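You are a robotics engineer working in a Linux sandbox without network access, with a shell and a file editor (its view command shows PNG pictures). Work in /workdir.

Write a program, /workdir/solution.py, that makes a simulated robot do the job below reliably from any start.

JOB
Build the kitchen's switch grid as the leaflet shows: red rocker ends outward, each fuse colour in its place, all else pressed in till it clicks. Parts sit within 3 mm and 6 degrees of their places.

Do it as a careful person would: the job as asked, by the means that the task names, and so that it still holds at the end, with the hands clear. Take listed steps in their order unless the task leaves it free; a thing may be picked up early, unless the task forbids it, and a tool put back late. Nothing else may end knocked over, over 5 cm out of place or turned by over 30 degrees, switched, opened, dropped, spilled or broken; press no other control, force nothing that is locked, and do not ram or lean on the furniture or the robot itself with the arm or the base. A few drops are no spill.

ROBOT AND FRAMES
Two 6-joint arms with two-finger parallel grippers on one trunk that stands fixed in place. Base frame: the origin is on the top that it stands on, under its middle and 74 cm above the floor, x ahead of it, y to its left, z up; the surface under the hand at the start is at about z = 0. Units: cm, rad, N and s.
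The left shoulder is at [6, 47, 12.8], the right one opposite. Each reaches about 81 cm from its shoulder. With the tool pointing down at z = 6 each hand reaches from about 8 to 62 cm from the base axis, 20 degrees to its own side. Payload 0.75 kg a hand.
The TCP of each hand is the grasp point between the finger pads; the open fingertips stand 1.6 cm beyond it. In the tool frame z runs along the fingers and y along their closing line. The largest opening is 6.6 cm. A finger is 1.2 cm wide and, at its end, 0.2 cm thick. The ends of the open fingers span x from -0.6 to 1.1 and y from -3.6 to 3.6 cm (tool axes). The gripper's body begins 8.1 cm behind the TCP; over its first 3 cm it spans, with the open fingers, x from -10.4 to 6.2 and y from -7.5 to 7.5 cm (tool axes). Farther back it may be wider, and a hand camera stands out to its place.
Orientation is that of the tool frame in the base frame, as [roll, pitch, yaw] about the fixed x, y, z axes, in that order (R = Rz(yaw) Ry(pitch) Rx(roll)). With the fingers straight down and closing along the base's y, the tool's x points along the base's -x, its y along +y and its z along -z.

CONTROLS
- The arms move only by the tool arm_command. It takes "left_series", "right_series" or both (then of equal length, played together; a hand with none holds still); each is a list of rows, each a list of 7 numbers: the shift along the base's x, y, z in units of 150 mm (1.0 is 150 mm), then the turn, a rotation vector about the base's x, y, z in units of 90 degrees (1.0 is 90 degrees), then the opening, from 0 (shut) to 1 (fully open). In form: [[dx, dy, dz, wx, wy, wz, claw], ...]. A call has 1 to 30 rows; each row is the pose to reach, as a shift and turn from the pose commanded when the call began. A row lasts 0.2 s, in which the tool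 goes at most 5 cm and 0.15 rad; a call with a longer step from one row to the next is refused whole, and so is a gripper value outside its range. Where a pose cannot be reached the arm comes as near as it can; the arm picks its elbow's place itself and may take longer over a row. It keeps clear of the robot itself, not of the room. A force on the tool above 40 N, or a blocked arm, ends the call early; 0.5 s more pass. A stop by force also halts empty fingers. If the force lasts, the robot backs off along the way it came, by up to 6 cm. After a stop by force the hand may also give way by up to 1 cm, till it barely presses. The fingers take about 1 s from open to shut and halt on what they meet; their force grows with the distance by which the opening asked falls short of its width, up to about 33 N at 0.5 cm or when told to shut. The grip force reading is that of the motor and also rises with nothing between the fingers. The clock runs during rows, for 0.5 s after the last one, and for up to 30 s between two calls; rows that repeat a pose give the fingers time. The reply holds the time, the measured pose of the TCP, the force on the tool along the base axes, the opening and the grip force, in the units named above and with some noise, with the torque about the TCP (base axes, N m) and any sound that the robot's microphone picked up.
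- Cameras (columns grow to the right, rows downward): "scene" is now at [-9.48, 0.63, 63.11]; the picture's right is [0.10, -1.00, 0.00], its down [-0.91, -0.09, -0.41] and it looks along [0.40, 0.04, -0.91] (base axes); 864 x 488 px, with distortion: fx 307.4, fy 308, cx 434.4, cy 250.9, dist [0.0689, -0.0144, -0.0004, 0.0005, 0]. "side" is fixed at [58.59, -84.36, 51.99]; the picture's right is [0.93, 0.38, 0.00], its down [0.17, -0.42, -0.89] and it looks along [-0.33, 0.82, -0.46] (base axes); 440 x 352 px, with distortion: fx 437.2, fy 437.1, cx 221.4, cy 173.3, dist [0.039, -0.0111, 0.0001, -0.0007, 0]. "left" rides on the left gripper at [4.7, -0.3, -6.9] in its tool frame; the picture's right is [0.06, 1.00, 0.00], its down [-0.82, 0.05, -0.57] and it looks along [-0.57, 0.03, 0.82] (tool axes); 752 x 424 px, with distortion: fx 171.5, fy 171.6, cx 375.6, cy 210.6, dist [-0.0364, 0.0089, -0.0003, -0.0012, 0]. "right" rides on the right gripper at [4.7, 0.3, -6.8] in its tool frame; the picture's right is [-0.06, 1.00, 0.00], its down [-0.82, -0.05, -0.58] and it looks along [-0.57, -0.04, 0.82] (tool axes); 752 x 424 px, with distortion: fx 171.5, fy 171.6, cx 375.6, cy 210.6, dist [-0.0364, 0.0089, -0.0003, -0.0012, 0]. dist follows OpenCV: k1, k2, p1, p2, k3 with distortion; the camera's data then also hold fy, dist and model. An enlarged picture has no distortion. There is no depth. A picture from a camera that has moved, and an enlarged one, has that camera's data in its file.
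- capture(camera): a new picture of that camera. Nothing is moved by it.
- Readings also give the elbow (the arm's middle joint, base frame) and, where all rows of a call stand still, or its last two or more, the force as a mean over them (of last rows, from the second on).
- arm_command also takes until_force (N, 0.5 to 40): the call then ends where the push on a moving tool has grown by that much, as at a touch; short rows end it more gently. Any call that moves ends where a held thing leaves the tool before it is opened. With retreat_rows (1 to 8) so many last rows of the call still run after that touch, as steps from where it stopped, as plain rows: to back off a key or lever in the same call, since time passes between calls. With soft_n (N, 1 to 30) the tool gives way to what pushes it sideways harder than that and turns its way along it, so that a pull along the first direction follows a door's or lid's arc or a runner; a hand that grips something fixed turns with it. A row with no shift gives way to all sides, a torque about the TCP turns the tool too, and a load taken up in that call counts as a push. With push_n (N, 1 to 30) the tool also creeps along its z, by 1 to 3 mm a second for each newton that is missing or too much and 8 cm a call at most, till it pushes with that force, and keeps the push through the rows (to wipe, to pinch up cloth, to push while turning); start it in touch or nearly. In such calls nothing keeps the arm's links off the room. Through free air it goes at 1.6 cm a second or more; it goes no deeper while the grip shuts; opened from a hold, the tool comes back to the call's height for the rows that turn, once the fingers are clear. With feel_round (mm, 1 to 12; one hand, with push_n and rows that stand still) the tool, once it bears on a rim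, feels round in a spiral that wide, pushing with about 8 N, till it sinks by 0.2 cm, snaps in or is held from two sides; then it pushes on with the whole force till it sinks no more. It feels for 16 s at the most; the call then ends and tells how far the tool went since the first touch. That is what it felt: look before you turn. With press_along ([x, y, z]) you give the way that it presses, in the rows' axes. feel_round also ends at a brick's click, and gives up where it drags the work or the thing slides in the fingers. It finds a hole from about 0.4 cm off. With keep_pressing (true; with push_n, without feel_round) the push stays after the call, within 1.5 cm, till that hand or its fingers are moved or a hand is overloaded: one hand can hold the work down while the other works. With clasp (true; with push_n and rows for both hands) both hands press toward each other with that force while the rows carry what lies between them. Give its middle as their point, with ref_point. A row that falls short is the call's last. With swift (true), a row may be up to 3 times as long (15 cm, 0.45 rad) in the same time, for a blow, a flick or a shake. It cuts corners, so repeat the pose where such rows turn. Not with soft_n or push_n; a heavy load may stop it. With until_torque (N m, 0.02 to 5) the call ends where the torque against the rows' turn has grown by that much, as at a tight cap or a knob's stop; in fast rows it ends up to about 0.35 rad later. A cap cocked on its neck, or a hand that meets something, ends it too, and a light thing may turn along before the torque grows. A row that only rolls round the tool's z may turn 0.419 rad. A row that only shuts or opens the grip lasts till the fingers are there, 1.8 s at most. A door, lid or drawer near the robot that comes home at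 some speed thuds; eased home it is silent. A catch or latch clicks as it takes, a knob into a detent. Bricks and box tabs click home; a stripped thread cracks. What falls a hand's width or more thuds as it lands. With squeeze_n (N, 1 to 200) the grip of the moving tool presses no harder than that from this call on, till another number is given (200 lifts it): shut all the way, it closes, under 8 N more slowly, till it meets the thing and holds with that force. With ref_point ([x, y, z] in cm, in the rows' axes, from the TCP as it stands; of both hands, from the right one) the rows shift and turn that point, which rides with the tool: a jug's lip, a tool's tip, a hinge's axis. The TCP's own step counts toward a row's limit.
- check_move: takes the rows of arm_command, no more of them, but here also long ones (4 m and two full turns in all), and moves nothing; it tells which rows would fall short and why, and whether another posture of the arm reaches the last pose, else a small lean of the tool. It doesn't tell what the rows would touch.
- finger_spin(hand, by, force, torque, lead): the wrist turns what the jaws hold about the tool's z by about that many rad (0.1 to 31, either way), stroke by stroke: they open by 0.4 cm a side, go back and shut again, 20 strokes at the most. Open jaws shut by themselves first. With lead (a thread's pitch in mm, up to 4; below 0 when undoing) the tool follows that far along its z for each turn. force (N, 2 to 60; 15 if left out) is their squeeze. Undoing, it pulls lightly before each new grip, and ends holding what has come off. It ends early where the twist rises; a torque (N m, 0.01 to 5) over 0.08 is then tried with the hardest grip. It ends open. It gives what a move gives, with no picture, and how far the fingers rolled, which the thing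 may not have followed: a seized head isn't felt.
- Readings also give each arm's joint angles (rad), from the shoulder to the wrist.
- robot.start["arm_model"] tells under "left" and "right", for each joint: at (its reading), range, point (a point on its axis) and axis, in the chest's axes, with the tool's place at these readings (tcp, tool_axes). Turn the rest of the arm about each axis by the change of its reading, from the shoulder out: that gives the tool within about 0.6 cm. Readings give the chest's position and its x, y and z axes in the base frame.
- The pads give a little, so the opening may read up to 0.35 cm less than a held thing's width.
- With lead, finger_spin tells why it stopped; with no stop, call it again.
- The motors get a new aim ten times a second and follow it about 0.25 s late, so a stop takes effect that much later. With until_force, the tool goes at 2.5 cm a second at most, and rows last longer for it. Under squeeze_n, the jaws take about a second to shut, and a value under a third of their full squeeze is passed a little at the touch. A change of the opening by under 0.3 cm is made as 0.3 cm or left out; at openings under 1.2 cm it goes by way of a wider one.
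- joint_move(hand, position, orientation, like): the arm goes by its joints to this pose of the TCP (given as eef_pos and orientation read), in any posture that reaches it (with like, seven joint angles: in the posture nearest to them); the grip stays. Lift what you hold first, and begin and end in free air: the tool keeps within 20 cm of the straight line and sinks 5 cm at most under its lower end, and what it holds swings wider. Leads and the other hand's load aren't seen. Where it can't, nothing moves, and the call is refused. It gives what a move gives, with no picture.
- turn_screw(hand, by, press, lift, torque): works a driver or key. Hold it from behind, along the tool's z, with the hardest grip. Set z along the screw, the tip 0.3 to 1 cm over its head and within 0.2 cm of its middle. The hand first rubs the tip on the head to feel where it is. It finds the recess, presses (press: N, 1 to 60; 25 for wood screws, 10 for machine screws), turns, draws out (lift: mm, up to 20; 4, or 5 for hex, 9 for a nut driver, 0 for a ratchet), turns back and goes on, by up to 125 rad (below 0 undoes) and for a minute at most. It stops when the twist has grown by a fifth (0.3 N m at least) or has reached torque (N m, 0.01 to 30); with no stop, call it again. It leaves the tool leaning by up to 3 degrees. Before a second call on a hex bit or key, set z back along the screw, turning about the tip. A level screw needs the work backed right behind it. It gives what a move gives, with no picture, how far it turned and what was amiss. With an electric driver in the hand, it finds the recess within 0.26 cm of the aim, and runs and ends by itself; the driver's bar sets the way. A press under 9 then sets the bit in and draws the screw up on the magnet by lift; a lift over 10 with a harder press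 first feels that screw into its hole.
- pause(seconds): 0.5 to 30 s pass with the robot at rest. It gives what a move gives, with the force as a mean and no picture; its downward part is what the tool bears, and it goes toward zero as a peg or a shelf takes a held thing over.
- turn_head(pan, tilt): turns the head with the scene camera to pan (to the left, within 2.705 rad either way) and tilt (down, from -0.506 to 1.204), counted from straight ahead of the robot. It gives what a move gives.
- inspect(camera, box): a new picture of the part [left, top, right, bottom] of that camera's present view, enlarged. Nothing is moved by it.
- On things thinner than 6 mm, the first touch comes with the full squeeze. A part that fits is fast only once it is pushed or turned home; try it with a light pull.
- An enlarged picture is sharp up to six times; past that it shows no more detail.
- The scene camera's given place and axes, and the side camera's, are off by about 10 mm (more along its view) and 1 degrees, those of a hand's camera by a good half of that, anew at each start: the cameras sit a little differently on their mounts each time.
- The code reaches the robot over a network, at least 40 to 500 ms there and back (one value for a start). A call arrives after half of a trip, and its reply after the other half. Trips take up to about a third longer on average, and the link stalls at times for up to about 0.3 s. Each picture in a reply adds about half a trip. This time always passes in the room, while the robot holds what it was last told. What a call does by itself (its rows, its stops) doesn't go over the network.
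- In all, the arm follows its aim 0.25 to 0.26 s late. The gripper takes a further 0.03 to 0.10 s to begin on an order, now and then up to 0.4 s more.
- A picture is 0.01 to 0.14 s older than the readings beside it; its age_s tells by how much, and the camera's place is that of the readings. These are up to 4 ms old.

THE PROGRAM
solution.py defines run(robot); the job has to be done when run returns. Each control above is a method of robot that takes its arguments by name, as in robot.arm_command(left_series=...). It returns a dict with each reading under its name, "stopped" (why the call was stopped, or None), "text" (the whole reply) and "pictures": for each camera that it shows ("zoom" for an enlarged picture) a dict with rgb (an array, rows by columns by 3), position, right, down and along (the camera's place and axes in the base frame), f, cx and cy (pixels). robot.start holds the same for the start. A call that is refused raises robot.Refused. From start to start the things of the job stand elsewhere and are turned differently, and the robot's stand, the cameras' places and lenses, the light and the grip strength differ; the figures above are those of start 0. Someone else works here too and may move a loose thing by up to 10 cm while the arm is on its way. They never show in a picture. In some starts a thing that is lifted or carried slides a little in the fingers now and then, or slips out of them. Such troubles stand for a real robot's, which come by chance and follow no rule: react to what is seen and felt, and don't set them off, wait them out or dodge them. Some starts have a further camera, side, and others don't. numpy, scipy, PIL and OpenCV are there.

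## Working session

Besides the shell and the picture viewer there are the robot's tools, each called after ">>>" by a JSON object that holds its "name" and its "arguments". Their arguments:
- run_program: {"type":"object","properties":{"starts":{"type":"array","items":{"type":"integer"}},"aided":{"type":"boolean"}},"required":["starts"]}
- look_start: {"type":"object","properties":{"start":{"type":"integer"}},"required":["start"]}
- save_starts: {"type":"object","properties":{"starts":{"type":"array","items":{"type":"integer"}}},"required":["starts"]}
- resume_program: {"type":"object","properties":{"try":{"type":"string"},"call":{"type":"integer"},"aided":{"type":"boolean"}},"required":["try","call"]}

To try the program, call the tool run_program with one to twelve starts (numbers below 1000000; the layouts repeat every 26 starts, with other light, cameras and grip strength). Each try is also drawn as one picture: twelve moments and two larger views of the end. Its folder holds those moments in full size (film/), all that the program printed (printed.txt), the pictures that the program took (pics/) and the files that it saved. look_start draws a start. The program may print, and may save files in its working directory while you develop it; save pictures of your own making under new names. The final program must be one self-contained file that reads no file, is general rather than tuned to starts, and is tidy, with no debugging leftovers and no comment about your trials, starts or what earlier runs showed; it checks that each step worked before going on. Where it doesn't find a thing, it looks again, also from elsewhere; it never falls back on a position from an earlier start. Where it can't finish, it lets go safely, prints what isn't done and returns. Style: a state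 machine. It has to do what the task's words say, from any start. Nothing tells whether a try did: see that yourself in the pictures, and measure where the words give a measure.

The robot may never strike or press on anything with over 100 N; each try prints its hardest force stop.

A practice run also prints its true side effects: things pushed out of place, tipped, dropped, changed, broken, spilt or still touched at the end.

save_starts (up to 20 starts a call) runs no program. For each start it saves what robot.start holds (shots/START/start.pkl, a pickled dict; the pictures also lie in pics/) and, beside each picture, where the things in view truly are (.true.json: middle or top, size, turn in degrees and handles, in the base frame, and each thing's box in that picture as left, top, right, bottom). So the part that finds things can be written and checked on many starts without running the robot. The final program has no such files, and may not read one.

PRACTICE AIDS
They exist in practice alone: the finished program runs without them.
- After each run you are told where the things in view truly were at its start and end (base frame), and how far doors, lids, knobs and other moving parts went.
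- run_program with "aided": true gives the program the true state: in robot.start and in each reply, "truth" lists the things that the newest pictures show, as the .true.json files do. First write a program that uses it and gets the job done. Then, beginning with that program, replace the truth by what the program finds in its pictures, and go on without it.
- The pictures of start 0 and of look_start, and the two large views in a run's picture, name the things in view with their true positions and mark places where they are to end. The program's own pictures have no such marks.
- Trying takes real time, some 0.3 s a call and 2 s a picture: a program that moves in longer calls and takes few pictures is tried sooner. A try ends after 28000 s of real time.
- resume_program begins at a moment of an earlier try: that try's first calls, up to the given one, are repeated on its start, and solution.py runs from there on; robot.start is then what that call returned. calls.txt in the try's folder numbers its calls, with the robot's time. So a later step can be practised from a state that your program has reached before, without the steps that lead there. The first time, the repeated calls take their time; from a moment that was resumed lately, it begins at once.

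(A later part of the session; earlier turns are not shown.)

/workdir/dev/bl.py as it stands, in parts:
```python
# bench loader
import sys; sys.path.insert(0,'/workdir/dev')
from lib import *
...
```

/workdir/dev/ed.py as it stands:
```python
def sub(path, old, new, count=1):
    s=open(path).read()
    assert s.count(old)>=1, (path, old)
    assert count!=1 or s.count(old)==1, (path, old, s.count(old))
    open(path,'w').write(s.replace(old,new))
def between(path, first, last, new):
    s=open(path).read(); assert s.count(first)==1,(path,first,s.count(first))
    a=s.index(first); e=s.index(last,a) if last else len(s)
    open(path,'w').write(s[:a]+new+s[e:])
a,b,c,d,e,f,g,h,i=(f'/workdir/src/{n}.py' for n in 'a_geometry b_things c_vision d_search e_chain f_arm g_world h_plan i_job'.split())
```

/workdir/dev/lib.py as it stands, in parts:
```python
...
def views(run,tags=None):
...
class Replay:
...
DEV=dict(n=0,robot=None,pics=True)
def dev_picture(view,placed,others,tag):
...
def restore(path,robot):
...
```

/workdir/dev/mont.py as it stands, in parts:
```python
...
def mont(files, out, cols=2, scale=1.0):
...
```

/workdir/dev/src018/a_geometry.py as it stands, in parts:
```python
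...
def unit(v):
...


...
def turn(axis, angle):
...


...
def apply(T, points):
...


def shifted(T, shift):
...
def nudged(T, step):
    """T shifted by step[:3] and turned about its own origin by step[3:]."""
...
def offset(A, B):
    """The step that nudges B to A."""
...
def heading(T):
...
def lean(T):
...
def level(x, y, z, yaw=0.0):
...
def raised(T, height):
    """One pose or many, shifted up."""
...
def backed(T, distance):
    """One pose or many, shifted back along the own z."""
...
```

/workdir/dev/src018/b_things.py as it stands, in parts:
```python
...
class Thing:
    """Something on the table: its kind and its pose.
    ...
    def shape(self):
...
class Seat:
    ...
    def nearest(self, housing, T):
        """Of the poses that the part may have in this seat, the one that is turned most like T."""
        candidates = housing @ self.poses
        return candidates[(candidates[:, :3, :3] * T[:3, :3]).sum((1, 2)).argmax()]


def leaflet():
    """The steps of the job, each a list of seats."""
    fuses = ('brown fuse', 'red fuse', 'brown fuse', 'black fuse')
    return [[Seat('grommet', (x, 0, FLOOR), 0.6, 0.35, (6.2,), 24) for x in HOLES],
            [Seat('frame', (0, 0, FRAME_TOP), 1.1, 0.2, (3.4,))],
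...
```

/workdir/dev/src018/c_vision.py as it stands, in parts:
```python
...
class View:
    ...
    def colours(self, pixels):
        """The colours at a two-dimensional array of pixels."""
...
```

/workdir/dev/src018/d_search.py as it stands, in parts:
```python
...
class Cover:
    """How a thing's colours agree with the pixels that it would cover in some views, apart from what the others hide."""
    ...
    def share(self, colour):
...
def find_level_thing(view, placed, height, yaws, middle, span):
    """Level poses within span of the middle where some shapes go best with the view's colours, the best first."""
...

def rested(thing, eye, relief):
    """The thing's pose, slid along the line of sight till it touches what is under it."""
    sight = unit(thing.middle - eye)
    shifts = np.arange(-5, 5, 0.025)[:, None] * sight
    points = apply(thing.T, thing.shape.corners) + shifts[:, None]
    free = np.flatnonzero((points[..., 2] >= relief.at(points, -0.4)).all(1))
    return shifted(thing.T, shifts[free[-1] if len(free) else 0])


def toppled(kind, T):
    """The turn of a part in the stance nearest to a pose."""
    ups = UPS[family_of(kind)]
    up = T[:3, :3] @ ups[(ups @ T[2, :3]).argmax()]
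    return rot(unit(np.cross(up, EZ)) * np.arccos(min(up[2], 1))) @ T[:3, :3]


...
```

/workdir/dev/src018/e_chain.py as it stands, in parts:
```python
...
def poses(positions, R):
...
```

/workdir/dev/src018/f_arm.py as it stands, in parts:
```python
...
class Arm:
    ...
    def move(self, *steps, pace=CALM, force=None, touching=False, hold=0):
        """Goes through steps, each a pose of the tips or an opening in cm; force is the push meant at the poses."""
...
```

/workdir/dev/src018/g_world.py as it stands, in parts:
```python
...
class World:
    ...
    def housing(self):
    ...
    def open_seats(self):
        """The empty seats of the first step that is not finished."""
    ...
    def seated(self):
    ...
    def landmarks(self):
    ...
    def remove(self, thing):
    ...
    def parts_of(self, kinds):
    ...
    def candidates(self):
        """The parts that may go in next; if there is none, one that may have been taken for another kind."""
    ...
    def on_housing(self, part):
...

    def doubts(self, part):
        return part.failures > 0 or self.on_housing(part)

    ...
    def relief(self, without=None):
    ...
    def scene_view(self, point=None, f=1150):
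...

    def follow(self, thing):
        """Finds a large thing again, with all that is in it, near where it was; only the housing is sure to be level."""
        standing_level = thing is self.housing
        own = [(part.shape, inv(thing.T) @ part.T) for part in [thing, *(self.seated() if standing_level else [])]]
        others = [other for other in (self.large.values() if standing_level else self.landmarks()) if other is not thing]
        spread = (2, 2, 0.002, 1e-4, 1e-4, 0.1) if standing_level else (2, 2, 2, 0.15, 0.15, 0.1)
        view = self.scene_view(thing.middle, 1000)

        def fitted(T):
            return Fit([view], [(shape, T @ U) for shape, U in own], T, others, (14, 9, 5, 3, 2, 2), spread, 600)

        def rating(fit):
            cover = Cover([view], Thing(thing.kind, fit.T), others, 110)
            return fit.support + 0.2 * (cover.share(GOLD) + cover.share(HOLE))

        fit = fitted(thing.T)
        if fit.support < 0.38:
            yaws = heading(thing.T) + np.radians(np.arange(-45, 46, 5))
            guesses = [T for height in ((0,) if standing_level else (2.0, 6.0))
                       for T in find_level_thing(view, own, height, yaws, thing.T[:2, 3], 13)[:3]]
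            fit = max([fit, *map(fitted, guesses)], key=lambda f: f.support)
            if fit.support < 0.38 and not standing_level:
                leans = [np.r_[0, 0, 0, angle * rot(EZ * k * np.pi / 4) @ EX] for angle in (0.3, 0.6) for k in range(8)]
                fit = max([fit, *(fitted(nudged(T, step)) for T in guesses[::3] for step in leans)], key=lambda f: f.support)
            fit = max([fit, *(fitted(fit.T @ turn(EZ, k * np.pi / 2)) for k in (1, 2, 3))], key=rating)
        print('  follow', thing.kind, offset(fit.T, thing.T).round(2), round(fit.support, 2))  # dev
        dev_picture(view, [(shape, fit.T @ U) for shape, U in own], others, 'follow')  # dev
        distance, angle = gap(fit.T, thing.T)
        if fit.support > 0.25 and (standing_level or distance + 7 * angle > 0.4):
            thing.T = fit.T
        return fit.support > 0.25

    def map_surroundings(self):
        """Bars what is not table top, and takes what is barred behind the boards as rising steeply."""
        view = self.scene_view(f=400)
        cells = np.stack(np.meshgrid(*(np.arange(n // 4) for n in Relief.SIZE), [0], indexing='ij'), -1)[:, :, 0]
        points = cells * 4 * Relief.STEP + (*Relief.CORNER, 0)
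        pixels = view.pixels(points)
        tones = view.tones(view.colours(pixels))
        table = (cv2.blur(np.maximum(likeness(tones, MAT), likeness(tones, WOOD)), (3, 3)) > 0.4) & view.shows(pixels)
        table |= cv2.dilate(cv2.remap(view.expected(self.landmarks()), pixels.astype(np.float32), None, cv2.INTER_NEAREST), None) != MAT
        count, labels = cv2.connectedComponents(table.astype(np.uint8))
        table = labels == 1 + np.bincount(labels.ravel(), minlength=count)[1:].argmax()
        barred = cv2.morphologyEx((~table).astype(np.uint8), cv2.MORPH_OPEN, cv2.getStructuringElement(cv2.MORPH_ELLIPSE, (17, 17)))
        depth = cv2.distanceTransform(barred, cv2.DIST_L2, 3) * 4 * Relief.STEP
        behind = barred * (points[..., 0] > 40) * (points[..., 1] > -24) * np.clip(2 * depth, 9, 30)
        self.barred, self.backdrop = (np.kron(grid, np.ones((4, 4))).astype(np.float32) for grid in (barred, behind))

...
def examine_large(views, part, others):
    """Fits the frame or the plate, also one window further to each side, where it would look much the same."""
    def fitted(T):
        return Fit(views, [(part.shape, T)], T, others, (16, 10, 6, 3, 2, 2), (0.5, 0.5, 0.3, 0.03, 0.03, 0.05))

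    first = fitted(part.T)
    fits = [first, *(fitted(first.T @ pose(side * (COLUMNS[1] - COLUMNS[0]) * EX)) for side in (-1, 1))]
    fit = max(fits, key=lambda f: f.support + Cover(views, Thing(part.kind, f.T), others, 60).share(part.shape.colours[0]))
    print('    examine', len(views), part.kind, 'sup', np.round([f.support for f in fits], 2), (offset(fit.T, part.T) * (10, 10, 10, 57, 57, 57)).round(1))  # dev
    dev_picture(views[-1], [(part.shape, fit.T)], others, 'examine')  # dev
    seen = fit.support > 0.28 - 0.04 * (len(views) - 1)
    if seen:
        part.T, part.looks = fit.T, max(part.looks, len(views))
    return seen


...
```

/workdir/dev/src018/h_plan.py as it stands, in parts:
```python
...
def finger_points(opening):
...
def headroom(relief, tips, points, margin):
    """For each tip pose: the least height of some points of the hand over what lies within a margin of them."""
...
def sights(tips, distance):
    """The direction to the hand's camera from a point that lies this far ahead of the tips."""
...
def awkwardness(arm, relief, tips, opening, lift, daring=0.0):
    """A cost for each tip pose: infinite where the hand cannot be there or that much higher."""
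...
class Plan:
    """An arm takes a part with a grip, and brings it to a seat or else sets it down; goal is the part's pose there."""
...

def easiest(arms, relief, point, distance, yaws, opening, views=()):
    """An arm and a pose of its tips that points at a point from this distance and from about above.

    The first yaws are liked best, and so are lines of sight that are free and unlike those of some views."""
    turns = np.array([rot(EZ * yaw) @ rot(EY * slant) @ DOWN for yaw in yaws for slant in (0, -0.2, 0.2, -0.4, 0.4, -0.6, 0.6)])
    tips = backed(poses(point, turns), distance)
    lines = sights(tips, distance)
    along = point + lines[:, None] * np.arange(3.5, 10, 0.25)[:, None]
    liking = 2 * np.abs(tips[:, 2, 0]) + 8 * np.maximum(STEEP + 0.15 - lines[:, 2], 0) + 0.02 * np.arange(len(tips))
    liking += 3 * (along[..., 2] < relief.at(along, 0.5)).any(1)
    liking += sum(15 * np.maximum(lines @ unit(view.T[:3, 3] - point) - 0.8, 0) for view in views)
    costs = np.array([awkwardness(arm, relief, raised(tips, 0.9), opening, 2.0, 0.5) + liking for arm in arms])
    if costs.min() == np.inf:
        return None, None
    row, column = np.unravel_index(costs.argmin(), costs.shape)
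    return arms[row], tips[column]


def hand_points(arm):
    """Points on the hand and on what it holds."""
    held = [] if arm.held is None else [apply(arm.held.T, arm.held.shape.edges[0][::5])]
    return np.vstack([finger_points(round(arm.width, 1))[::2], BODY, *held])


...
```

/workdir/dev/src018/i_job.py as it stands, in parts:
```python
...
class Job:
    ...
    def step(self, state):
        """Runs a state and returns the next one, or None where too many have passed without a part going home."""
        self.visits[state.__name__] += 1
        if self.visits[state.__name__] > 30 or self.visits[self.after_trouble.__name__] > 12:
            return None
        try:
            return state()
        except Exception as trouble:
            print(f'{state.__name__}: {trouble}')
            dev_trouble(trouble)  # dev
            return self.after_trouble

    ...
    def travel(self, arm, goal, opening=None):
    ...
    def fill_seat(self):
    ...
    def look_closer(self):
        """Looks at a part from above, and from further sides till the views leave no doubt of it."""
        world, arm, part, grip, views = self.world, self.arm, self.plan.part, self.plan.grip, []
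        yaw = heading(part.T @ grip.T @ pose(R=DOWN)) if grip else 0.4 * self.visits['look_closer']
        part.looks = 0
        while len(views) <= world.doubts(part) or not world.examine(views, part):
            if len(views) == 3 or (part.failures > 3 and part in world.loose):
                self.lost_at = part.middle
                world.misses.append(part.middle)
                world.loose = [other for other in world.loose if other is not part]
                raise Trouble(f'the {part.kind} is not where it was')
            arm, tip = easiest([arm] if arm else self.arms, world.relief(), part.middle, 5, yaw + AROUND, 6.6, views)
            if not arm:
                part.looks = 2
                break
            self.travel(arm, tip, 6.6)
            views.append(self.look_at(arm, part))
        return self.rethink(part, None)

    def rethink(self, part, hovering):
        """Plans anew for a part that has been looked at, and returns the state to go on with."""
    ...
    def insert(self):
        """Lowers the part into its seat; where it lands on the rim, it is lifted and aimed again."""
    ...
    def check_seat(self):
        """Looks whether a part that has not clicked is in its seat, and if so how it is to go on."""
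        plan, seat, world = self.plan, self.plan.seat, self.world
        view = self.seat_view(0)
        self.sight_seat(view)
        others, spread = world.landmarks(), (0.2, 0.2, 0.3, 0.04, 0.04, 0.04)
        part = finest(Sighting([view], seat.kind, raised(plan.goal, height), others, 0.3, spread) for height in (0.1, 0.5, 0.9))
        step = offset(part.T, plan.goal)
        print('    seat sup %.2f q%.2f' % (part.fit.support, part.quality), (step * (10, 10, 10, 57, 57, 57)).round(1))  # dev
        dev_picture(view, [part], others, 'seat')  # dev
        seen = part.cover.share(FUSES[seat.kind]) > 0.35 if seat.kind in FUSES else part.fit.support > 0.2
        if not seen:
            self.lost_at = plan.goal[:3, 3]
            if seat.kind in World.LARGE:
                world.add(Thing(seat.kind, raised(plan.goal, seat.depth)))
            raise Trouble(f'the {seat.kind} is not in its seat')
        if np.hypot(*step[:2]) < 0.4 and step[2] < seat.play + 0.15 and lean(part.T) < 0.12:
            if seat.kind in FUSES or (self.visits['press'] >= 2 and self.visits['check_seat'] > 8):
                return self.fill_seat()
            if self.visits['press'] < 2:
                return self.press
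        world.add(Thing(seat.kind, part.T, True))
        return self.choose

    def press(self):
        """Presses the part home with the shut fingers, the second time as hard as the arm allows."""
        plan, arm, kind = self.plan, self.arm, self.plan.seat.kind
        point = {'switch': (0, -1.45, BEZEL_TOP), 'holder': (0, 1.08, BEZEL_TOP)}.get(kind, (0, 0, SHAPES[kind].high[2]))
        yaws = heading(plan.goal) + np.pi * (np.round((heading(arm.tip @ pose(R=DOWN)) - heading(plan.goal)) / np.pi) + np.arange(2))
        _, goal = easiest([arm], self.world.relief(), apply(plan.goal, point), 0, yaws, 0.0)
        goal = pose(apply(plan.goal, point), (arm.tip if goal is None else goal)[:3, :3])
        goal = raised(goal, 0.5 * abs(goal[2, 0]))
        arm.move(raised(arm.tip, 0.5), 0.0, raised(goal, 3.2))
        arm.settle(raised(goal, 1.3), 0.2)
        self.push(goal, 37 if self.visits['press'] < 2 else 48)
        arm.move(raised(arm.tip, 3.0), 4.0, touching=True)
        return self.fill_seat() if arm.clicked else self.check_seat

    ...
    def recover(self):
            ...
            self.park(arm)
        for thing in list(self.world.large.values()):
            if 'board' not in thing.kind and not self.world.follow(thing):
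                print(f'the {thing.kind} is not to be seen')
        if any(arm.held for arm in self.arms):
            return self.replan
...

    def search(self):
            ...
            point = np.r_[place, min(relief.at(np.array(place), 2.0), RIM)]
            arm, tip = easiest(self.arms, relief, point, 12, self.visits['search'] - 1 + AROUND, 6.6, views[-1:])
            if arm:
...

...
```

```bash
cd /workdir; awk '/^\[473 /,/^\[826 /' runs/018_start66/printed.txt | grep -v "orient\|follow\|variants\|TROUBLE" | cut -c1-130 | awk '{if($0!=l)print; l=$0}' | head -150
```

```text
[473 739s cpu97] choose
[473 739s cpu97] approach
  PLAN right black fuse [48.2 -1.7  0.9] tilt 86 w3.9 slant 14 -> 14 spot [ 45. -32.   1.] cost 17.5
    examine 1 black fuse q-0.90 sup0.01 spill0.03 tilt 86 False rise 0.02 [-0.4 -0.4 -0.2 -0.5  0.5 -2.2]
[476 746s cpu97] look_closer
    examine 2 black fuse q-0.89 sup0.04 spill0.02 tilt 87 False rise -0.02 [-2.1 -2.1  0.5 -4.   1.4 -5. ]
    each [(-0.86, 0.01), (-0.94, 0.08)]
    examine 3 black fuse q-0.89 sup0.03 spill0.02 tilt 88 False rise 0.02 [-2.2 -2.2  0.2 -4.2  2.2 -5.2]
    each [(-0.87, 0.01), (-0.93, 0.08), (-0.89, 0.01)]
look_closer: the black fuse is not where it was
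[483 760s cpu99] recover
[493 765s cpu101] search
search: no black fuse is to be found
[524 817s cpu106] recover
[534 822s cpu107] search
search: no black fuse is to be found
[561 869s cpu110] recover
[571 874s cpu112] search
  black fuse [44.1  1.5  8.2] tilt  42 q0.57 sup0.21
[574 884s cpu113] choose
[574 884s cpu113] look_closer
    examine 2 black fuse q0.36 sup0.11 spill0.43 tilt 40 False rise -3.04 [ 16.6  12.2   9.8  49.1 -36.4 -60.8]
    each [(0.96, 0.13), (-0.23, 0.1)]
    examine 3 black fuse q0.09 sup0.09 spill0.41 tilt 41 False rise -3.03 [ 16.6  12.8   9.7  47.3 -38.2 -60.8]
    each [(0.96, 0.12), (-0.25, 0.1), (-0.61, 0.03)]
look_closer: the black fuse is not where it was
[582 904s cpu117] recover
[591 908s cpu118] search
  black fuse [44.1 -2.1  3.2] tilt  90 q1.11 sup0.57
[597 924s cpu122] choose
[597 924s cpu122] approach
  PLAN right black fuse [44.1 -2.1  3.2] tilt 90 w3.6 slant 11 -> 14 spot [21. 12.  1.] cost 11.3
    examine 1 black fuse q-1.02 sup0.03 spill0.08 tilt 91 False rise -0.48 [-0.1  0.5 -0.8  2.  -0.4 -1.3]
[600 932s cpu122] look_closer
    examine 2 black fuse q-1.03 sup0.04 spill0.05 tilt 86 False rise -0.88 [-2.4 -0.9  3.1  0.6  4.7  2.1]
    each [(-1.06, 0.03), (-0.99, 0.04)]
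    examine 3 black fuse q-0.97 sup0.04 spill0.06 tilt 91 False rise -0.62 [-2.5 -0.6 -2.3  6.4  0.   4.4]
    each [(-1.07, 0.02), (-0.94, 0.09), (-0.9, 0.02)]
look_closer: the black fuse is not where it was
[606 943s cpu124] recover
[616 949s cpu126] search
  black fuse [43.  -3.5  1.8] tilt  36 q0.87 sup0.52
[622 964s cpu129] choose
[622 964s cpu129] approach
  PLAN right black fuse [43.  -3.5  1.8] tilt 36 w3.0 slant 0 -> 36 spot [21.  10.   2.6] cost 13.6
    examine 1 black fuse q-0.97 sup0.01 spill0.06 tilt 35 False rise -0.02 [ 0.2 -0.7  0.2 -0.7 -2.4  3.6]
[625 973s cpu130] look_closer
    examine 2 black fuse q-0.96 sup0.03 spill0.06 tilt 32 False rise -0.23 [-0.2 -1.7  2.8 -0.3 -8.5  1.4]
    each [(-0.96, 0.03), (-0.96, 0.03)]
    examine 3 black fuse q-0.98 sup0.03 spill0.07 tilt 36 False rise -0.23 [ 0.3 -0.9  2.  -4.7 -8.9 -0.6]
    each [(-0.95, 0.02), (-0.99, 0.03), (-1.02, 0.02)]
look_closer: the black fuse is not where it was
[632 986s cpu131] recover
[642 992s cpu132] search
  black fuse [45.4 -1.4  3.6] tilt  69 q0.93 sup0.36
[674 1053s cpu139] choose
[674 1053s cpu139] approach
  PLAN right black fuse [45.4 -1.4  3.6] tilt 69 w4.0 slant -17 -> -41 spot [ 29.  -16.    2.2] cost 16.2
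    examine 1 black fuse q-1.08 sup0.01 spill0.04 tilt 70 False rise -1.14 [-1.9  1.3 -0.4  1.7 -1.2 -4. ]
[677 1060s cpu139] look_closer
    examine 2 black fuse q-1.02 sup0.01 spill0.05 tilt 69 False rise -2.32 [-0.9 -2.1  1.7  3.7 -0.2  4.1]
    each [(-1.04, 0.01), (-1.01, 0.02)]
    examine 3 black fuse q-0.96 sup0.02 spill0.04 tilt 65 False rise -1.51 [-0.9 -0.7  2.9  5.9  3.3  0.8]
    each [(-1.04, 0.01), (-1.02, 0.01), (-0.85, 0.03)]
look_closer: the black fuse is not where it was
[683 1070s cpu141] recover
[693 1076s cpu142] search
  black fuse [41.5 -1.8  1.9] tilt  22 q0.86 sup0.53
[701 1096s cpu146] choose
[701 1096s cpu146] approach
  PLAN left black fuse [41.5 -1.8  1.9] tilt 22 w2.0 slant 20 -> -6 seat [35.7  3.3  7.6] cost 1.4
    examine 1 black fuse q-1.11 sup0.03 spill0.05 tilt 22 False rise -0.04 [-0.3 -0.3  0.6  0.   0.2 -0.4]
[704 1103s cpu146] look_closer
    examine 2 black fuse q-1.07 sup0.02 spill0.04 tilt 20 False rise 1.02 [-1.2  3.1  1.4  3.7  1.4 -0. ]
    each [(-1.05, 0.02), (-1.1, 0.02)]
    examine 3 black fuse q-1.07 sup0.02 spill0.04 tilt 20 False rise 1.02 [-1.2  3.1  1.4  3.7  1.4 -0. ]
    each [(-1.05, 0.02), (-1.1, 0.02), (0.0, 0.0)]
look_closer: the black fuse is not where it was
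[711 1117s cpu148] recover
[721 1123s cpu150] search
  black fuse [41.6 -3.2  5.6] tilt  80 q1.04 sup0.42
[729 1143s cpu153] choose
[729 1143s cpu153] approach
  PLAN right black fuse [41.6 -3.2  5.6] tilt 80 w3.6 slant 19 -> -8 spot [19.  6.  1.] cost 11.5
    examine 1 black fuse q-1.03 sup0.02 spill0.05 tilt 82 False rise -3.56 [-0.1  3.1  0.6 -0.5  3.1 -0.9]
[732 1151s cpu154] look_closer
    examine 2 black fuse q-0.96 sup0.02 spill0.06 tilt 75 False rise -3.45 [ 0.7  1.3  2.3  3.7 -2.5  2.7]
    each [(-1.1, 0.02), (-0.88, 0.02)]
    examine 3 black fuse q-1.00 sup0.02 spill0.06 tilt 76 False rise -3.50 [0.4 1.  2.5 6.1 2.6 0.7]
    each [(-1.09, 0.03), (-0.89, 0.01), (-1.06, 0.01)]
look_closer: the black fuse is not where it was
[738 1162s cpu155] recover
[748 1167s cpu157] search
search: no black fuse is to be found
[780 1230s cpu165] recover
[790 1235s cpu166] search
  black fuse [43.   2.3  8.8] tilt  85 q0.73 sup0.23
[818 1297s cpu171] choose
[818 1297s cpu171] look_closer
    examine 2 black fuse q1.02 sup0.53 spill0.04 tilt 45 False rise 0.05 [  1.5  -5.2  -4.2  22.7 -84.3 -17.7]
    each [(0.99, 0.5), (1.09, 0.63)]
[822 1303s cpu173] approach
  PLAN left black fuse [43.5  1.9  7.8] tilt 45 w2.0 slant -45 -> 0 seat [35.7  3.3  7.6] cost 0.5
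    glance black fuse q1.07 sup0.63 [-0.3 -0.2  0.1  0.  -0.   0. ]
[825 1311s cpu173] grasp
    landed [-1.8  1.9  0.9 -0.4 -0.3  0.1] [-4.4  2.4  1.2]
    width 1.89 of 2.00 [-0.6  1.5  1.7 -0.3 -0.2  0.1]
[828 1316s cpu173] line_up
    housing [-0.4  0.2  0.1  0.   0.1 -0.1]
    hold sup 0.51 (0.51) n 179 [-0.  -0.2 -0.2  0.2  1.3 -0.2]
    over [-0.9 -1.4  4.8 -1.4 -0.4 -0. ]
    housing [-0.1  0.1  0.  -0.   0.   0.1]
    hold sup 0.48 (0.48) n 176 [ 0.   0.1 -0.1 -0.3 -1.5 -0.1]
    over [-0.3  0.4 -1.5  1.7  0.5  0.1]
[832 1320s cpu174] insert
    peck 0.5 [ -0.1   1.1 -13.8] [ 5.2 -8.7  1.5]
[833 1322s cpu174] push_home
    push 7 [-0.1  0.8 -0.7  0.1  0.1 -0.3] [ 2.8 -3.2  9.5] 1.89
[835 1326s cpu174] check_seat
    housing [ 0.1  0.1  0.1  0.   0.  -0. ]
    seat sup 0.65 q1.12 [-0.4  0.2  0.7  0.3 -0.1 -0.1]
[836 1326s cpu174] choose
[836 1326s cpu174] approach
  PLAN right plate [ 41.7 -16.3   2.4] tilt 0 w2.1 slant -13 -> -14 seat [38.7  7.6  7.2] cost 2.3
    examine 1 plate sup [0.6  0.27 0.33] [ 0.1 -0.   0.  -0.1  0.   0.1]
[840 1334s cpu175] grasp
    landed [ 0.7  2.2 -1.4 -0.1 -0.1  0. ] [-0.7  1.   1.4]
    width 2.01 of 2.08 [ 0.2  2.6  0.2 -0.1 -0.2 -0.1]
[843 1339s cpu175] line_up
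    housing [-0.2 -0.6  0.  -0.  -0.1 -0.2]
    housing [ 0.4  0.2  0.1  0.  -0.   0.1]
    hold sup 0.60 (0.60) n 336 [-0.  -0.2  0.   0.2  0.7  0.7]
    over [ 1.5 -0.8 -1.8  0.2 -0.5 -0.9]
    housing [-0.3 -0.2 -0.   0.   0.   0. ]
    hold sup 0.59 (0.59) n 335 [-0.  -0.1  0.1 -0.1  0.1 -0. ]
    over [-0.6  0.9 -0.9  0.1 -0.   0.2]
    housing [ 0.4  0.1  0.3 -0.   0.2  0.2]
    hold sup 0.63 (0.63) n 316 [-0.1  0.  -0.1  0.3  0.2  0. ]
    over [-2.  -0.3 -4.1  0.3 -0.1  0.3]
[851 1347s cpu176] lay_plate
    peck [-0.7  0.9 -1.7  0.1 -0.1  0. ] [-5.9 -9.   1. ]
    peck [ 1.8 -1.1 -0.5  0.3 -0.1  0.2] [5.3 6.8 6.1]
    peck [ 0.2  0.  -0.9  0.2 -0.2  0.2] [3.4 3.  5.9]
[857 1356s cpu176] check_seat
    seat sup 0.53 q1.17 [-0.1 -1.3  8.5  0.1  0.7  0.3]
[858 1356s cpu177] choose
[858 1356s cpu177] look_closer
    examine 2 plate sup [0.49 0.32 0.32] [ 0.1  0.  -0.1 -0.1 -0.1  0. ]
[864 1368s cpu178] approach
  PLAN left plate [38.8  7.5  7.8] tilt 0 w2.1 slant -13 -> -14 seat [38.8  7.6  7.2] cost 3.3
```

```bash
cd /workdir; cat > /tmp/e1.py <<'EOF'
import sys; sys.path.insert(0,'/workdir/dev')
from ed import *
between(d,'def rested(thing','def toppled','''def rested(thing, eye, relief):
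    """The thing's pose, slid along the line of sight to the nearest place where it touches what is under it."""
    depths, sight = np.arange(-5, 5, 0.025), unit(thing.middle - eye)
    points = apply(thing.T, thing.shape.corners) + depths[:, None, None] * sight
    free = (points[..., 2] >= relief.at(points, -0.4)).all(1)
    return shifted(thing.T, sight * min(depths[free & ~np.r_[free[1:], False]], key=abs, default=depths[0]))


''')
between(g,'    def follow(self, thing):','    def map_surroundings','''    def follow(self, thing):
        """Finds a large thing again near where it was; the housing stands level, and takes along all that is in it or on it."""
        is_housing, back = thing is self.housing, inv(thing.T)
        own = [thing, *(self.seated() if is_housing else [])]
        others = [other for other in (self.large.values() if is_housing else self.landmarks()) if other is not thing]
        load = [part for part in others + self.loose if is_housing and self.on_housing(part)]
        others = [other for other in others if other not in load]
        spread = (2, 2, 0.002, 1e-4, 1e-4, 0.1) if is_housing else (2, 2, 2, 0.15, 0.15, 0.1)
        view = self.scene_view(thing.middle, 1000)

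        def moved(things, T):
            return [(part.shape, T @ back @ part.T) for part in things]

        def fitted(T):
            return Fit([view], moved(own, T), T, others + moved(load, T), (14, 9, 5, 3, 2, 2), spread, 600)

        def worth(fit):
            return fit.support * min(fit.count / 150, 1)

        def rating(fit):
            cover = Cover([view], Thing(thing.kind, fit.T), others, 110)
            return worth(fit) + 0.2 * (cover.share(GOLD) + cover.share(HOLE))

        fit = fitted(thing.T)
        if worth(fit) < 0.38:
            yaws = heading(thing.T) + np.radians(np.arange(-45, 46, 5))
            guesses = [T for height in ((0,) if is_housing else (2.0, 6.0))
                       for T in find_level_thing(view, moved(own, np.eye(4)), height, yaws, thing.T[:2, 3], 13)[:3]]
            in_seat = [raised(self.housing.T @ seat.poses[0], 0.4) for seat in self.open_seats() if seat.kind == thing.kind]
            fit = max([fit, *map(fitted, guesses + in_seat)], key=worth)
            if worth(fit) < 0.38 and not is_housing:
                leans = [np.r_[0, 0, 0, angle * rot(EZ * k * np.pi / 4) @ EX] for angle in (0.3, 0.6) for k in range(8)]
                fit = max([fit, *(fitted(nudged(T, step)) for T in guesses[::3] for step in leans)], key=worth)
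            fit = max([fit, *(fitted(fit.T @ turn(EZ, k * np.pi / 2)) for k in (1, 2, 3))], key=rating)
        print('  follow', thing.kind, offset(fit.T, thing.T).round(2), round(fit.support, 2), fit.count)  # dev
        dev_picture(view, moved(own, fit.T), others, 'follow')  # dev
        distance, angle = gap(fit.T, thing.T)
        if worth(fit) > 0.25 and (is_housing or distance + 7 * angle > 0.4):
            for part in [thing, *load]:
                part.T = fit.T @ back @ part.T
        return worth(fit) > 0.25

''')
sub(g,'''    def doubts(self, part):''','''    def seat_of(self, part):
        """The empty seat in which a part sits the right way, home or not, if there is one."""
        return next((seat for seat in self.open_seats() if seat.kind == part.kind and seat.takes(self.housing.T, part.T)), None)

    def doubts(self, part):''')
sub(b,'''        return candidates[(candidates[:, :3, :3] * T[:3, :3]).sum((1, 2)).argmax()]
''','''        return candidates[(candidates[:, :3, :3] * T[:3, :3]).sum((1, 2)).argmax()]

    def takes(self, housing, T):
        """Tells whether a part at this pose has entered the seat."""
        step = offset(T, self.nearest(housing, T))
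        return np.hypot(*step[:2]) < 0.4 and -0.6 < step[2] < self.play + 0.15 and lean(T) < 0.12 and abs(step[5]) < 0.2
''')
between(h,'def easiest(','def hand_points','''def easiest(arms, relief, point, distances, yaws, opening, views=()):
    """An arm and a pose of its tips that points at a point from about above, from the first distance that leaves room.

    The first yaws are liked best, and so are lines of sight that are free and unlike those of some views."""
    turns = np.array([rot(EZ * yaw) @ rot(EY * slant) @ DOWN for yaw in yaws for slant in (0, -0.2, 0.2, -0.4, 0.4, -0.6, 0.6)])
    for distance in distances:
        tips = backed(poses(point, turns), distance)
        lines = sights(tips, distance)
        along = point + lines[:, None] * np.arange(3.5, 10, 0.25)[:, None]
        liking = 2 * np.abs(tips[:, 2, 0]) + 8 * np.maximum(STEEP + 0.15 - lines[:, 2], 0) + 0.02 * np.arange(len(tips))
        liking += 3 * (along[..., 2] < relief.at(along, 0.5)).any(1)
        liking += sum(15 * np.maximum(lines @ unit(view.T[:3, 3] - point) - 0.8, 0) for view in views)
        liking[headroom(relief, tips, finger_points(opening), 1.0) < 1.2] = np.inf
        costs = np.array([awkwardness(arm, relief, tips, opening, 2.0, 0.5) + liking for arm in arms])
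        if costs.min() < np.inf:
            row, column = np.unravel_index(costs.argmin(), costs.shape)
            return arms[row], tips[column]
    return None, None


''')
sub(i,"part.middle, 5, yaw + AROUND, 6.6, views)","part.middle, (5, 7.5, 10), yaw + AROUND, 6.6, views)")
sub(i,"relief, point, 12, self.visits","relief, point, (12, 9), self.visits")
sub(i,'''        return self.rethink(part, None)
''','''        seat = world.seat_of(part)
        if not (seat and arm and self.visits['press'] < 2):
            return self.rethink(part, None)
        world.remove(part)
        self.plan, arm.clicked = Plan(0, arm, part, None, seat.nearest(world.housing.T, part.T), seat), False
        return self.fill_seat() if seat.kind in FUSES else self.press
''')
sub(i,'''        if np.hypot(*step[:2]) < 0.4 and step[2] < seat.play + 0.15 and lean(part.T) < 0.12:
            if seat.kind in FUSES or (self.visits['press'] >= 2 and self.visits['check_seat'] > 8):
''','''        if seat.takes(world.housing.T, part.T):
            if seat.kind in FUSES or (self.visits['press'] >= 2 and part.T[2, 3] < plan.goal[2, 3] + 0.25):
''')
sub(i,'''        step = offset(part.T, plan.goal)
        print('    seat sup %.2f q%.2f' % (part.fit.support, part.quality), (step * (10''','''        print('    seat sup %.2f q%.2f' % (part.fit.support, part.quality), (offset(part.T, plan.goal) * (10''')
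sub(i,'''apply(plan.goal, point), 0, yaws, 0.0)''','''apply(plan.goal, point) + 2.6 * EZ, (0,), yaws, 0.0)''')
sub(i,'''        arm.move(raised(arm.tip, 0.5), 0.0, raised(goal, 3.2))
''','''        self.travel(arm, raised(goal, 3.2), 0.0)
''')
sub(i,"self.visits[self.after_trouble.__name__] > 12","self.visits[self.after_trouble.__name__] > 16")
EOF
python /tmp/e1.py; cat > dev/w1.py <<'EOF'
# replays recover steps of a run from checkpoints with the present code
from bl import *
import io,contextlib
run=sys.argv[1]; DEV['pics']=True; os.makedirs('/tmp/w',exist_ok=True); os.chdir('/tmp/w')
for f in glob.glob('/tmp/w/*.jpg'): os.remove(f)
for ck in map(int,sys.argv[2:]):
    rp=Replay(run); rp.i=ck; job,state=restore(f'/workdir/runs/{run}/ck{ck:03d}.pkl',rp); print('--',ck,state.__name__)
    while rp.log[rp.i]['name']!='inspect': rp.i+=1
    tr=[t for t in rp.log[rp.i]['reply']['truth'] if 'housing' in t['name']]; print(tr[0]['centre'],tr[0]['yaw'])
    for t in list(job.world.large.values()):
        if 'board' not in t.kind: job.world.follow(t); print('   ',t.kind,t.T[:3,3].round(2),np.degrees(heading(t.T)).round(1), job.world.seat_of(t) is not None)
EOF
ls runs/018_start66/ck8[5-9]* runs/018_start66/ck9*; python dev/w1.py 018_start66 $(grep "\] recover" runs/018_start66/printed.txt | sed 's/^\[\([0-9]*\).*/\1/' | awk '$1>870' | head -6)
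```

```text
runs/018_start66/ck851.pkl
runs/018_start66/ck858.pkl
runs/018_start66/ck871.pkl
runs/018_start66/ck879.pkl
runs/018_start66/ck883.pkl
runs/018_start66/ck894.pkl
runs/018_start66/ck902.pkl
runs/018_start66/ck912.pkl
runs/018_start66/ck918.pkl
runs/018_start66/ck928.pkl
runs/018_start66/ck936.pkl
runs/018_start66/ck946.pkl
runs/018_start66/ck952.pkl
runs/018_start66/ck962.pkl
runs/018_start66/ck971.pkl
runs/018_start66/ck982.pkl
runs/018_start66/ck989.pkl
runs/018_start66/ck999.pkl
-- 883 recover
[36.9, 6.7, 3.4] -93.0
  follow housing [-1.32  0.33  0.    0.   -0.   -0.07] 0.47 87
    housing [37.44  7.88  0.  ] -93.2 False
  follow plate [ 0.92 -0.13 -1.99  0.05  0.   -3.14] 0.69 123
    plate [38.37  7.73  6.13] 87.1 False
-- 902 recover
[36.9, 6.7, 3.4] -93.0
  follow housing [-0.   -0.05  0.    0.   -0.   -0.  ] 0.28 220
    housing [37.45  7.86  0.  ] -93.3 False
  follow plate [-7.12 -0.06  3.68  0.04  0.03  1.59] 0.64 164
    plate [35.45  7.91  5.55] -93.2 False
-- 918 recover
[36.8, 6.9, 3.4] -94.0
  follow housing [-0.15  0.18 -0.   -0.    0.   -0.02] 0.28 227
    housing [37.29  8.04  0.  ] -94.2 False
  follow plate [-4.95 -0.1   5.43  0.05  0.03  1.6 ] 0.43 402
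    plate [37.48  8.03  7.3 ] -93.5 True
-- 936 recover
[36.3, 5.8, 3.4] -94.0
  follow housing [-0.49 -1.03  0.   -0.    0.   -0.  ] 0.29 223
    housing [36.8   7.01  0.  ] -94.2 False
  follow plate [-4.34 -0.16  4.13 -0.   -0.01  1.57] 0.57 123
    plate [37.75  6.84  6.  ] -94.1 False
-- 952 recover
[36.3, 5.8, 3.4] -94.0
  follow housing [-0.   -0.01  0.   -0.   -0.   -0.  ] 0.29 220
    housing [36.8   7.01  0.  ] -94.3 False
  follow plate [-2.61 -1.33  4.57  0.23  0.12  1.62] 0.4 231
    plate [39.48  7.07  6.15] -90.6 False
-- 971 recover
[35.5, 6.1, 3.4] -89.0
  follow housing [-0.83  0.31  0.   -0.   -0.    0.08] 0.31 240
    housing [35.97  7.32  0.  ] -89.5 False
  follow plate [-7.5  -1.82  4.44  0.08  0.02  3.13] 0.59 134
    plate [33.64  7.34  6.01] 0.1 False
```

```bash
cd /workdir; python dev/w1.py 018_start66 883 902 > /dev/null; python - <<'EOF'
import sys,glob,cv2; sys.path.insert(0,'dev')
from mont import mont
F=sorted(glob.glob('/tmp/w/*.jpg')); print(F)
mont([cv2.imread(f) for f in F],'v/a.png',2,1.0)
EOF
```

```text
['/tmp/w/d001_follow.jpg', '/tmp/w/d002_follow.jpg', '/tmp/w/d003_follow.jpg', '/tmp/w/d004_follow.jpg']
```

View /workdir/v/a.png

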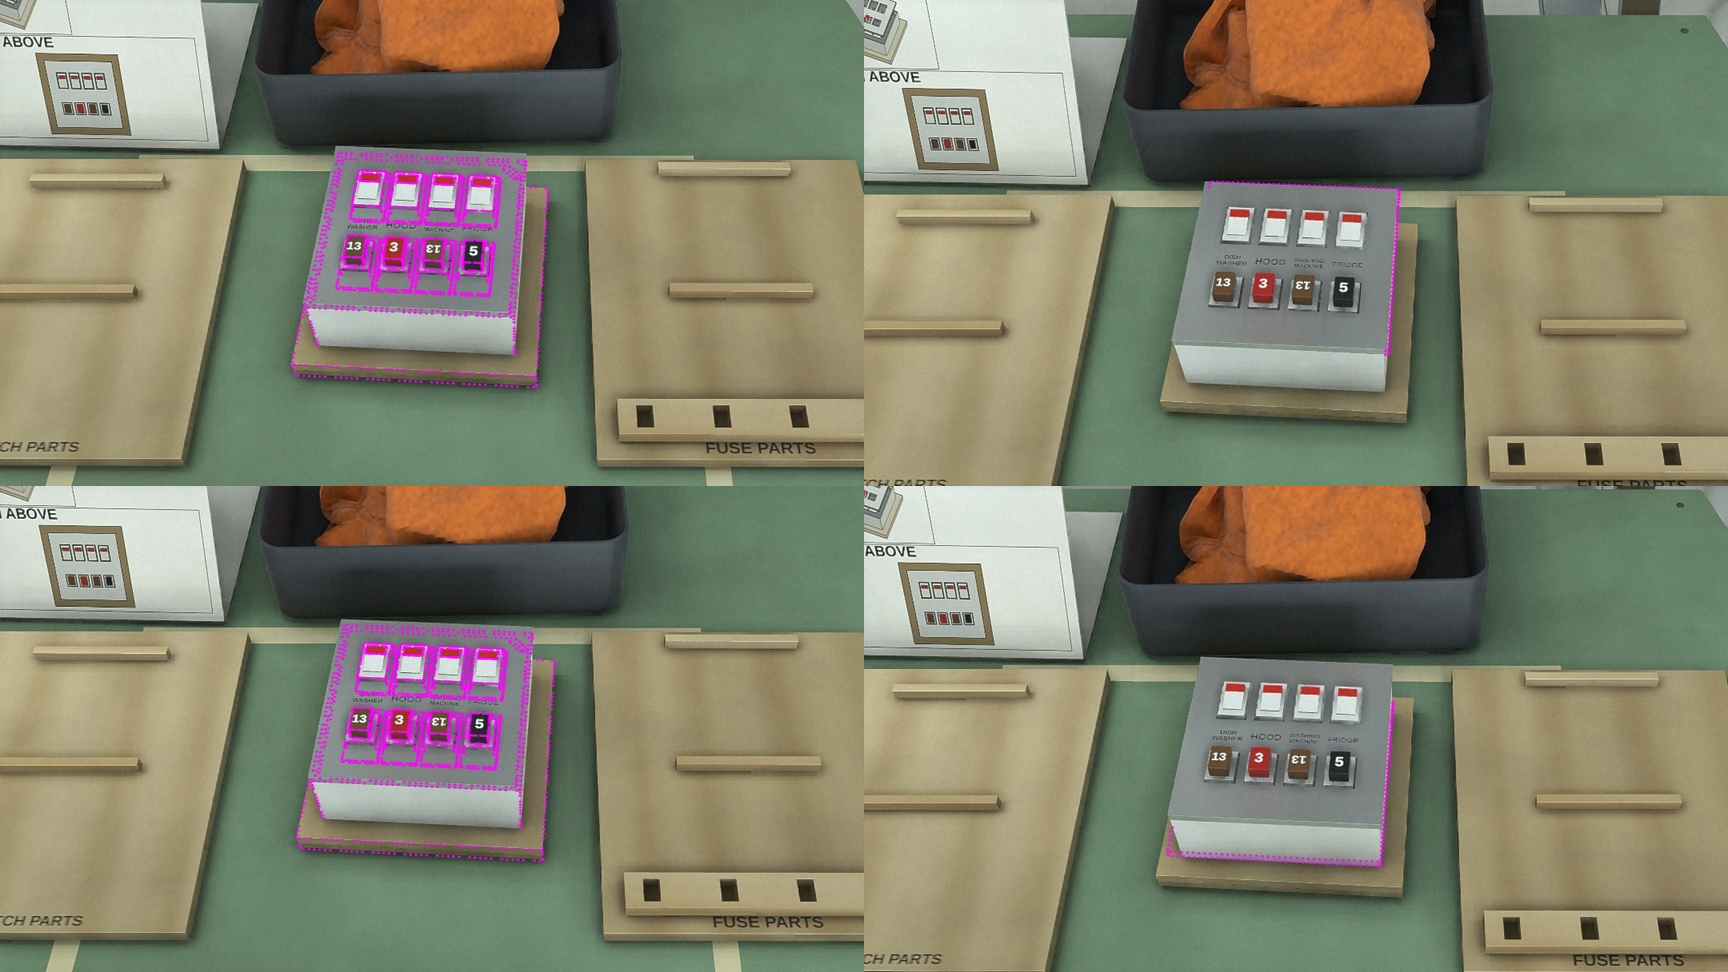

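```bash
cd /workdir; python - <<'EOF'
import sys; sys.path.insert(0,'/workdir/dev')
from ed import *
sub(g,"return fit.support * min(fit.count / 150, 1)","return fit.support * min(fit.count / (80 if is_housing else 380), 1)")
EOF
python dev/w1.py 018_start66 883 902 918 936 952 971 | grep -v housing; for r in 018_start69 018_start70 018_start71 ; do echo $r; python dev/w1.py $r $(grep "\] recover" runs/$r/printed.txt | sed 's/^\[\([0-9]*\).*/\1/') | grep "follow"; grep follow runs/$r/printed.txt | awk '{print $2,$NF}' | tr '\n' ' '; echo; done
```

```text
-- 883 recover
[36.9, 6.7, 3.4] -93.0
  follow plate [-0.03 -0.03 -0.7  -0.   -0.    0.  ] 0.43 357
    plate [37.42  7.87  7.42] -93.0 True
-- 902 recover
[36.9, 6.7, 3.4] -93.0
  follow plate [-4.78 -0.09  5.32  0.06  0.04  1.6 ] 0.42 371
    plate [37.8   7.87  7.18] -92.7 True
-- 918 recover
[36.8, 6.9, 3.4] -94.0
  follow plate [-4.95 -0.1   5.43  0.05  0.03  1.6 ] 0.43 402
    plate [37.48  8.03  7.3 ] -93.5 True
-- 936 recover
[36.3, 5.8, 3.4] -94.0
  follow plate [-5.08  0.02  5.49  0.03  0.04  1.58] 0.38 432
    plate [37.    7.01  7.35] -93.7 True
-- 952 recover
[36.3, 5.8, 3.4] -94.0
  follow plate [-5.59 -1.54  6.56 -0.07  0.01 -1.56] 0.38 476
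    plate [36.51  6.86  8.14] 86.6 False
-- 971 recover
[35.5, 6.1, 3.4] -89.0
  follow plate [-5.23 -1.85  6.04 -0.04  0.02  1.57] 0.43 457
    plate [35.91  7.31  7.62] -89.2 True
018_start69
housing 0.61 frame 0.52 plate 0.5 housing 0.61 frame 0.52 plate 0.49 housing 0.56 plate 0.46 housing 0.56 plate 0.5 housing 0.57 plate 0.53 housing 0.61 plate 0.53 
018_start70
  follow housing [ 0.02  0.04  0.    0.   -0.    0.  ] 0.64 509
  follow frame [ 0.07  0.03 -0.07  0.    0.    0.  ] 0.61 580
  follow plate [ 0.34 -0.22 -0.39  0.   -0.01  0.  ] 0.5 554
  follow housing [ 0.03  0.05  0.    0.   -0.   -0.  ] 0.43 483
  follow plate [ 0.1  -0.09 -0.15  0.   -0.    0.  ] 0.51 554
  follow housing [-0.02  0.08  0.    0.   -0.   -0.  ] 0.57 442
  follow plate [ 0.09 -0.08 -0.14  0.   -0.    0.  ] 0.51 554
  follow housing [ 0.02  0.01  0.    0.   -0.   -0.  ] 0.61 300
  follow plate [-0.14  0.11  0.16 -0.    0.   -0.  ] 0.51 554
  follow housing [-0.    0.03  0.    0.   -0.    0.  ] 0.56 273
  follow plate [ 0.03 -0.02 -0.05  0.   -0.    0.  ] 0.51 554
  follow housing [ 0.03  0.02  0.    0.   -0.   -0.  ] 0.6 258
  follow plate [ 0.13 -0.04 -0.15  0.   -0.   -0.  ] 0.51 554
  follow housing [ 0.01  0.04  0.    0.   -0.    0.  ] 0.55 244
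housing 0.64 frame 0.61 plate 0.5 housing 0.42 plate 0.51 frame 0.71 housing 0.57 plate 0.51 housing 0.61 plate 0.51 housing 0.56 plate 0.51 housing 0.6 plate 0.51 housing 0.53 plate 0.5 
018_start71
  follow housing [ 0.09  0.04  0.    0.   -0.    0.  ] 0.4 483
  follow plate [ 0.13 -0.05 -0.13 -0.   -0.    0.  ] 0.51 554
  follow housing [ 0.02  0.    0.    0.   -0.    0.  ] 0.56 407
  follow plate [ 0.13 -0.05 -0.12 -0.   -0.   -0.  ] 0.51 554
  follow housing [-0.07  0.06  0.    0.   -0.    0.  ] 0.53 348
  follow plate [ 0.12 -0.04 -0.11 -0.    0.   -0.  ] 0.51 554
  follow housing [ 0.02 -0.05  0.    0.   -0.    0.  ] 0.52 324
  follow plate [ 0.13 -0.05 -0.13 -0.   -0.   -0.  ] 0.51 554
  follow housing [ 0.07 -0.03  0.    0.   -0.   -0.  ] 0.54 249
  follow plate [ 0.15 -0.06 -0.15 -0.   -0.   -0.  ] 0.55 554
  follow housing [-0.    0.08  0.    0.   -0.   -0.  ] 0.22 240
housing 0.44 plate 0.51 frame 0.51 housing 0.56 plate 0.51 housing 0.53 plate 0.51 housing 0.52 plate 0.51 housing 0.54 plate 0.55 housing 0.22 plate 0.61 Traceback (most recent call last):
  File "/workdir/dev/w1.py", line 9, in <module>
    tr=[t for t in rp.log[rp.i]['reply']['truth'] if 'housing' in t['name']]; print(tr[0]['centre'],tr[0]['yaw'])
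                                                                                    ~~^^^
IndexError: list index out of range
```

```bash
cd /workdir; cat > /tmp/e1.py <<'EOF'
import sys; sys.path.insert(0,'/workdir/dev')
from ed import *
between(g,'    def follow(self, thing):','    def map_surroundings','''    def follow(self, thing):
        """Finds a large thing again, with all that is in it, near where it was; only the housing is sure to be level."""
        is_housing = thing is self.housing
        own = [(part.shape, inv(thing.T) @ part.T) for part in [thing, *(self.seated() if is_housing else [])]]
        others = [other for other in (self.large.values() if is_housing else self.landmarks()) if other is not thing]
        spread = (2, 2, 0.002, 1e-4, 1e-4, 0.1) if is_housing else (2, 2, 1, 0.15, 0.15, 0.1)
        view = self.scene_view(thing.middle, 1000)

        def fitted(T):
            return Fit([view], [(shape, T @ U) for shape, U in own], T, others, (14, 9, 5, 3, 2, 2), spread, 600)

        def worth(fit):
            seat = self.seat_of(Thing(thing.kind, fit.T))
            return fit.support * min(fit.count / (80 if is_housing else 380), 1) + 0.05 * (seat is not None)

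        def rating(fit):
            cover = Cover([view], Thing(thing.kind, fit.T), others, 110)
            return worth(fit) + 0.2 * (cover.share(GOLD) + cover.share(HOLE))

        fit = fitted(thing.T)
        if worth(fit) < 0.38:
            yaws = heading(thing.T) + np.radians(np.arange(-45, 46, 5))
            guesses = [T for height in ((0,) if is_housing else (2.0, 6.0))
                       for T in find_level_thing(view, own, height, yaws, thing.T[:2, 3], 13)[:3]]
            in_seat = [raised(self.housing.T @ seat.poses[0], 0.2) for seat in self.open_seats() if seat.kind == thing.kind]
            fit = max([fit, *map(fitted, guesses + in_seat)], key=worth)
            if worth(fit) < 0.38 and not is_housing:
                leans = [np.r_[0, 0, 0, angle * rot(EZ * k * np.pi / 4) @ EX] for angle in (0.3, 0.6) for k in range(8)]
                fit = max([fit, *(fitted(nudged(T, step)) for T in guesses[::3] for step in leans)], key=worth)
            fit = max([fit, *(fitted(fit.T @ turn(EZ, k * np.pi / 2)) for k in (1, 2, 3))], key=rating)
        print('  follow', thing.kind, offset(fit.T, thing.T).round(2), round(fit.support, 2), fit.count)  # dev
        dev_picture(view, [(shape, fit.T @ U) for shape, U in own], others, 'follow')  # dev
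        distance, angle = gap(fit.T, thing.T)
        if worth(fit) > 0.25 and (is_housing or distance + 7 * angle > 0.4):
            thing.T = fit.T
        return worth(fit) > 0.25

''')
sub(i,'''        for thing in list(self.world.large.values()):
            if 'board' not in thing.kind and not self.world.follow(thing):
                print(f'the {thing.kind} is not to be seen')
''','''        hidden = not self.world.follow(self.world.housing)
        for thing in self.world.parts_of(('frame', 'plate')) + [self.world.housing] * hidden:
            if not self.world.follow(thing):
                print(f'the {thing.kind} is not to be seen')
''')
sub(g,'''    """Fits the frame or the plate, also one window further to each side, where it would look much the same."""''',
'''    """Fits the frame or the plate, also one window further to each side or turned round, where it would look much the same."""''')
sub(g,'''    fit = max(fits, key=lambda f: f.support + Cover(views, Thing(part.kind, f.T), others, 60).share(part.shape.colours[0]))
''','''    fit = max(fits, key=lambda f: f.support + Cover(views, Thing(part.kind, f.T), others, 60).share(part.shape.colours[0]))
    if part.kind == 'plate' and (turned := fitted(fit.T @ HALF_TURN)).support > fit.support + 0.05:
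        fit = turned
    print('    turned', part.kind == 'plate' and round(turned.support, 2))  # dev
''')
EOF
python /tmp/e1.py; sed -i "s/tr=\[t for t in rp.log\[rp.i\]\['reply'\]\['truth'\] if 'housing' in t\['name'\]\]; print(tr\[0\]\['centre'\],tr\[0\]\['yaw'\])/print([(t['centre'],t['yaw']) for t in rp.log[rp.i]['reply']['truth'] if 'housing' in t['name']])/" dev/w1.py
python dev/w1.py 018_start66 883 902 918 936 952 971 | grep "follow\|  plate";  for r in 018_start69 018_start71 ; do echo $r; python dev/w1.py $r $(grep "\] recover" runs/$r/printed.txt | sed 's/^\[\([0-9]*\).*/\1/') 2>&1| grep "follow\|Error" | awk '{print $2,$(NF-1),$NF}' | tr '\n' ' '; echo; done
```

```text
  follow housing [-1.31  0.36  0.   -0.   -0.   -0.07] 0.39 88
  follow plate [-1.35  0.33 -0.69 -0.    0.   -0.07] 0.43 357
    plate [37.41  7.87  7.43] -93.0 True
  follow housing [-0.   -0.05  0.    0.   -0.   -0.  ] 0.28 220
  follow plate [-4.78 -0.16  5.32  0.06  0.04  1.59] 0.43 357
    plate [37.79  7.87  7.19] -92.7 True
  follow housing [-0.15  0.18 -0.   -0.    0.   -0.02] 0.28 227
  follow plate [-5.12  0.01  5.42  0.05  0.03  1.58] 0.43 403
    plate [37.46  8.03  7.29] -93.6 True
  follow housing [-0.49 -1.03  0.   -0.    0.   -0.  ] 0.29 222
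  follow plate [-5.57 -1.02  5.47  0.04  0.04  1.58] 0.38 430
    plate [37.    7.01  7.34] -93.7 True
  follow housing [-0.   -0.01  0.   -0.   -0.   -0.  ] 0.29 220
  follow plate [-5.13 -1.41  5.83  0.01  0.03  1.58] 0.38 425
    plate [36.97  6.99  7.4 ] -93.7 True
  follow housing [-0.83  0.32 -0.    0.    0.    0.09] 0.31 240
  follow plate [-6.07 -1.1   5.97 -0.05 -0.04  1.65] 0.4 411
    plate [36.03  7.3   7.55] -89.3 True
018_start69
housing 0.61 514 frame 0.52 580 plate 0.5 554 housing 0.61 516 frame 0.52 580 plate 0.5 554 housing 0.56 418 plate 0.47 554 housing 0.56 392 plate 0.5 554 housing 0.57 308 plate 0.53 554 housing 0.61 268 plate 0.53 554 
018_start71
housing 0.4 483 plate 0.51 554 housing 0.56 407 plate 0.51 554 housing 0.53 348 plate 0.51 554 housing 0.52 324 plate 0.51 554 housing 0.54 249 plate 0.55 554 housing 0.22 240 
```

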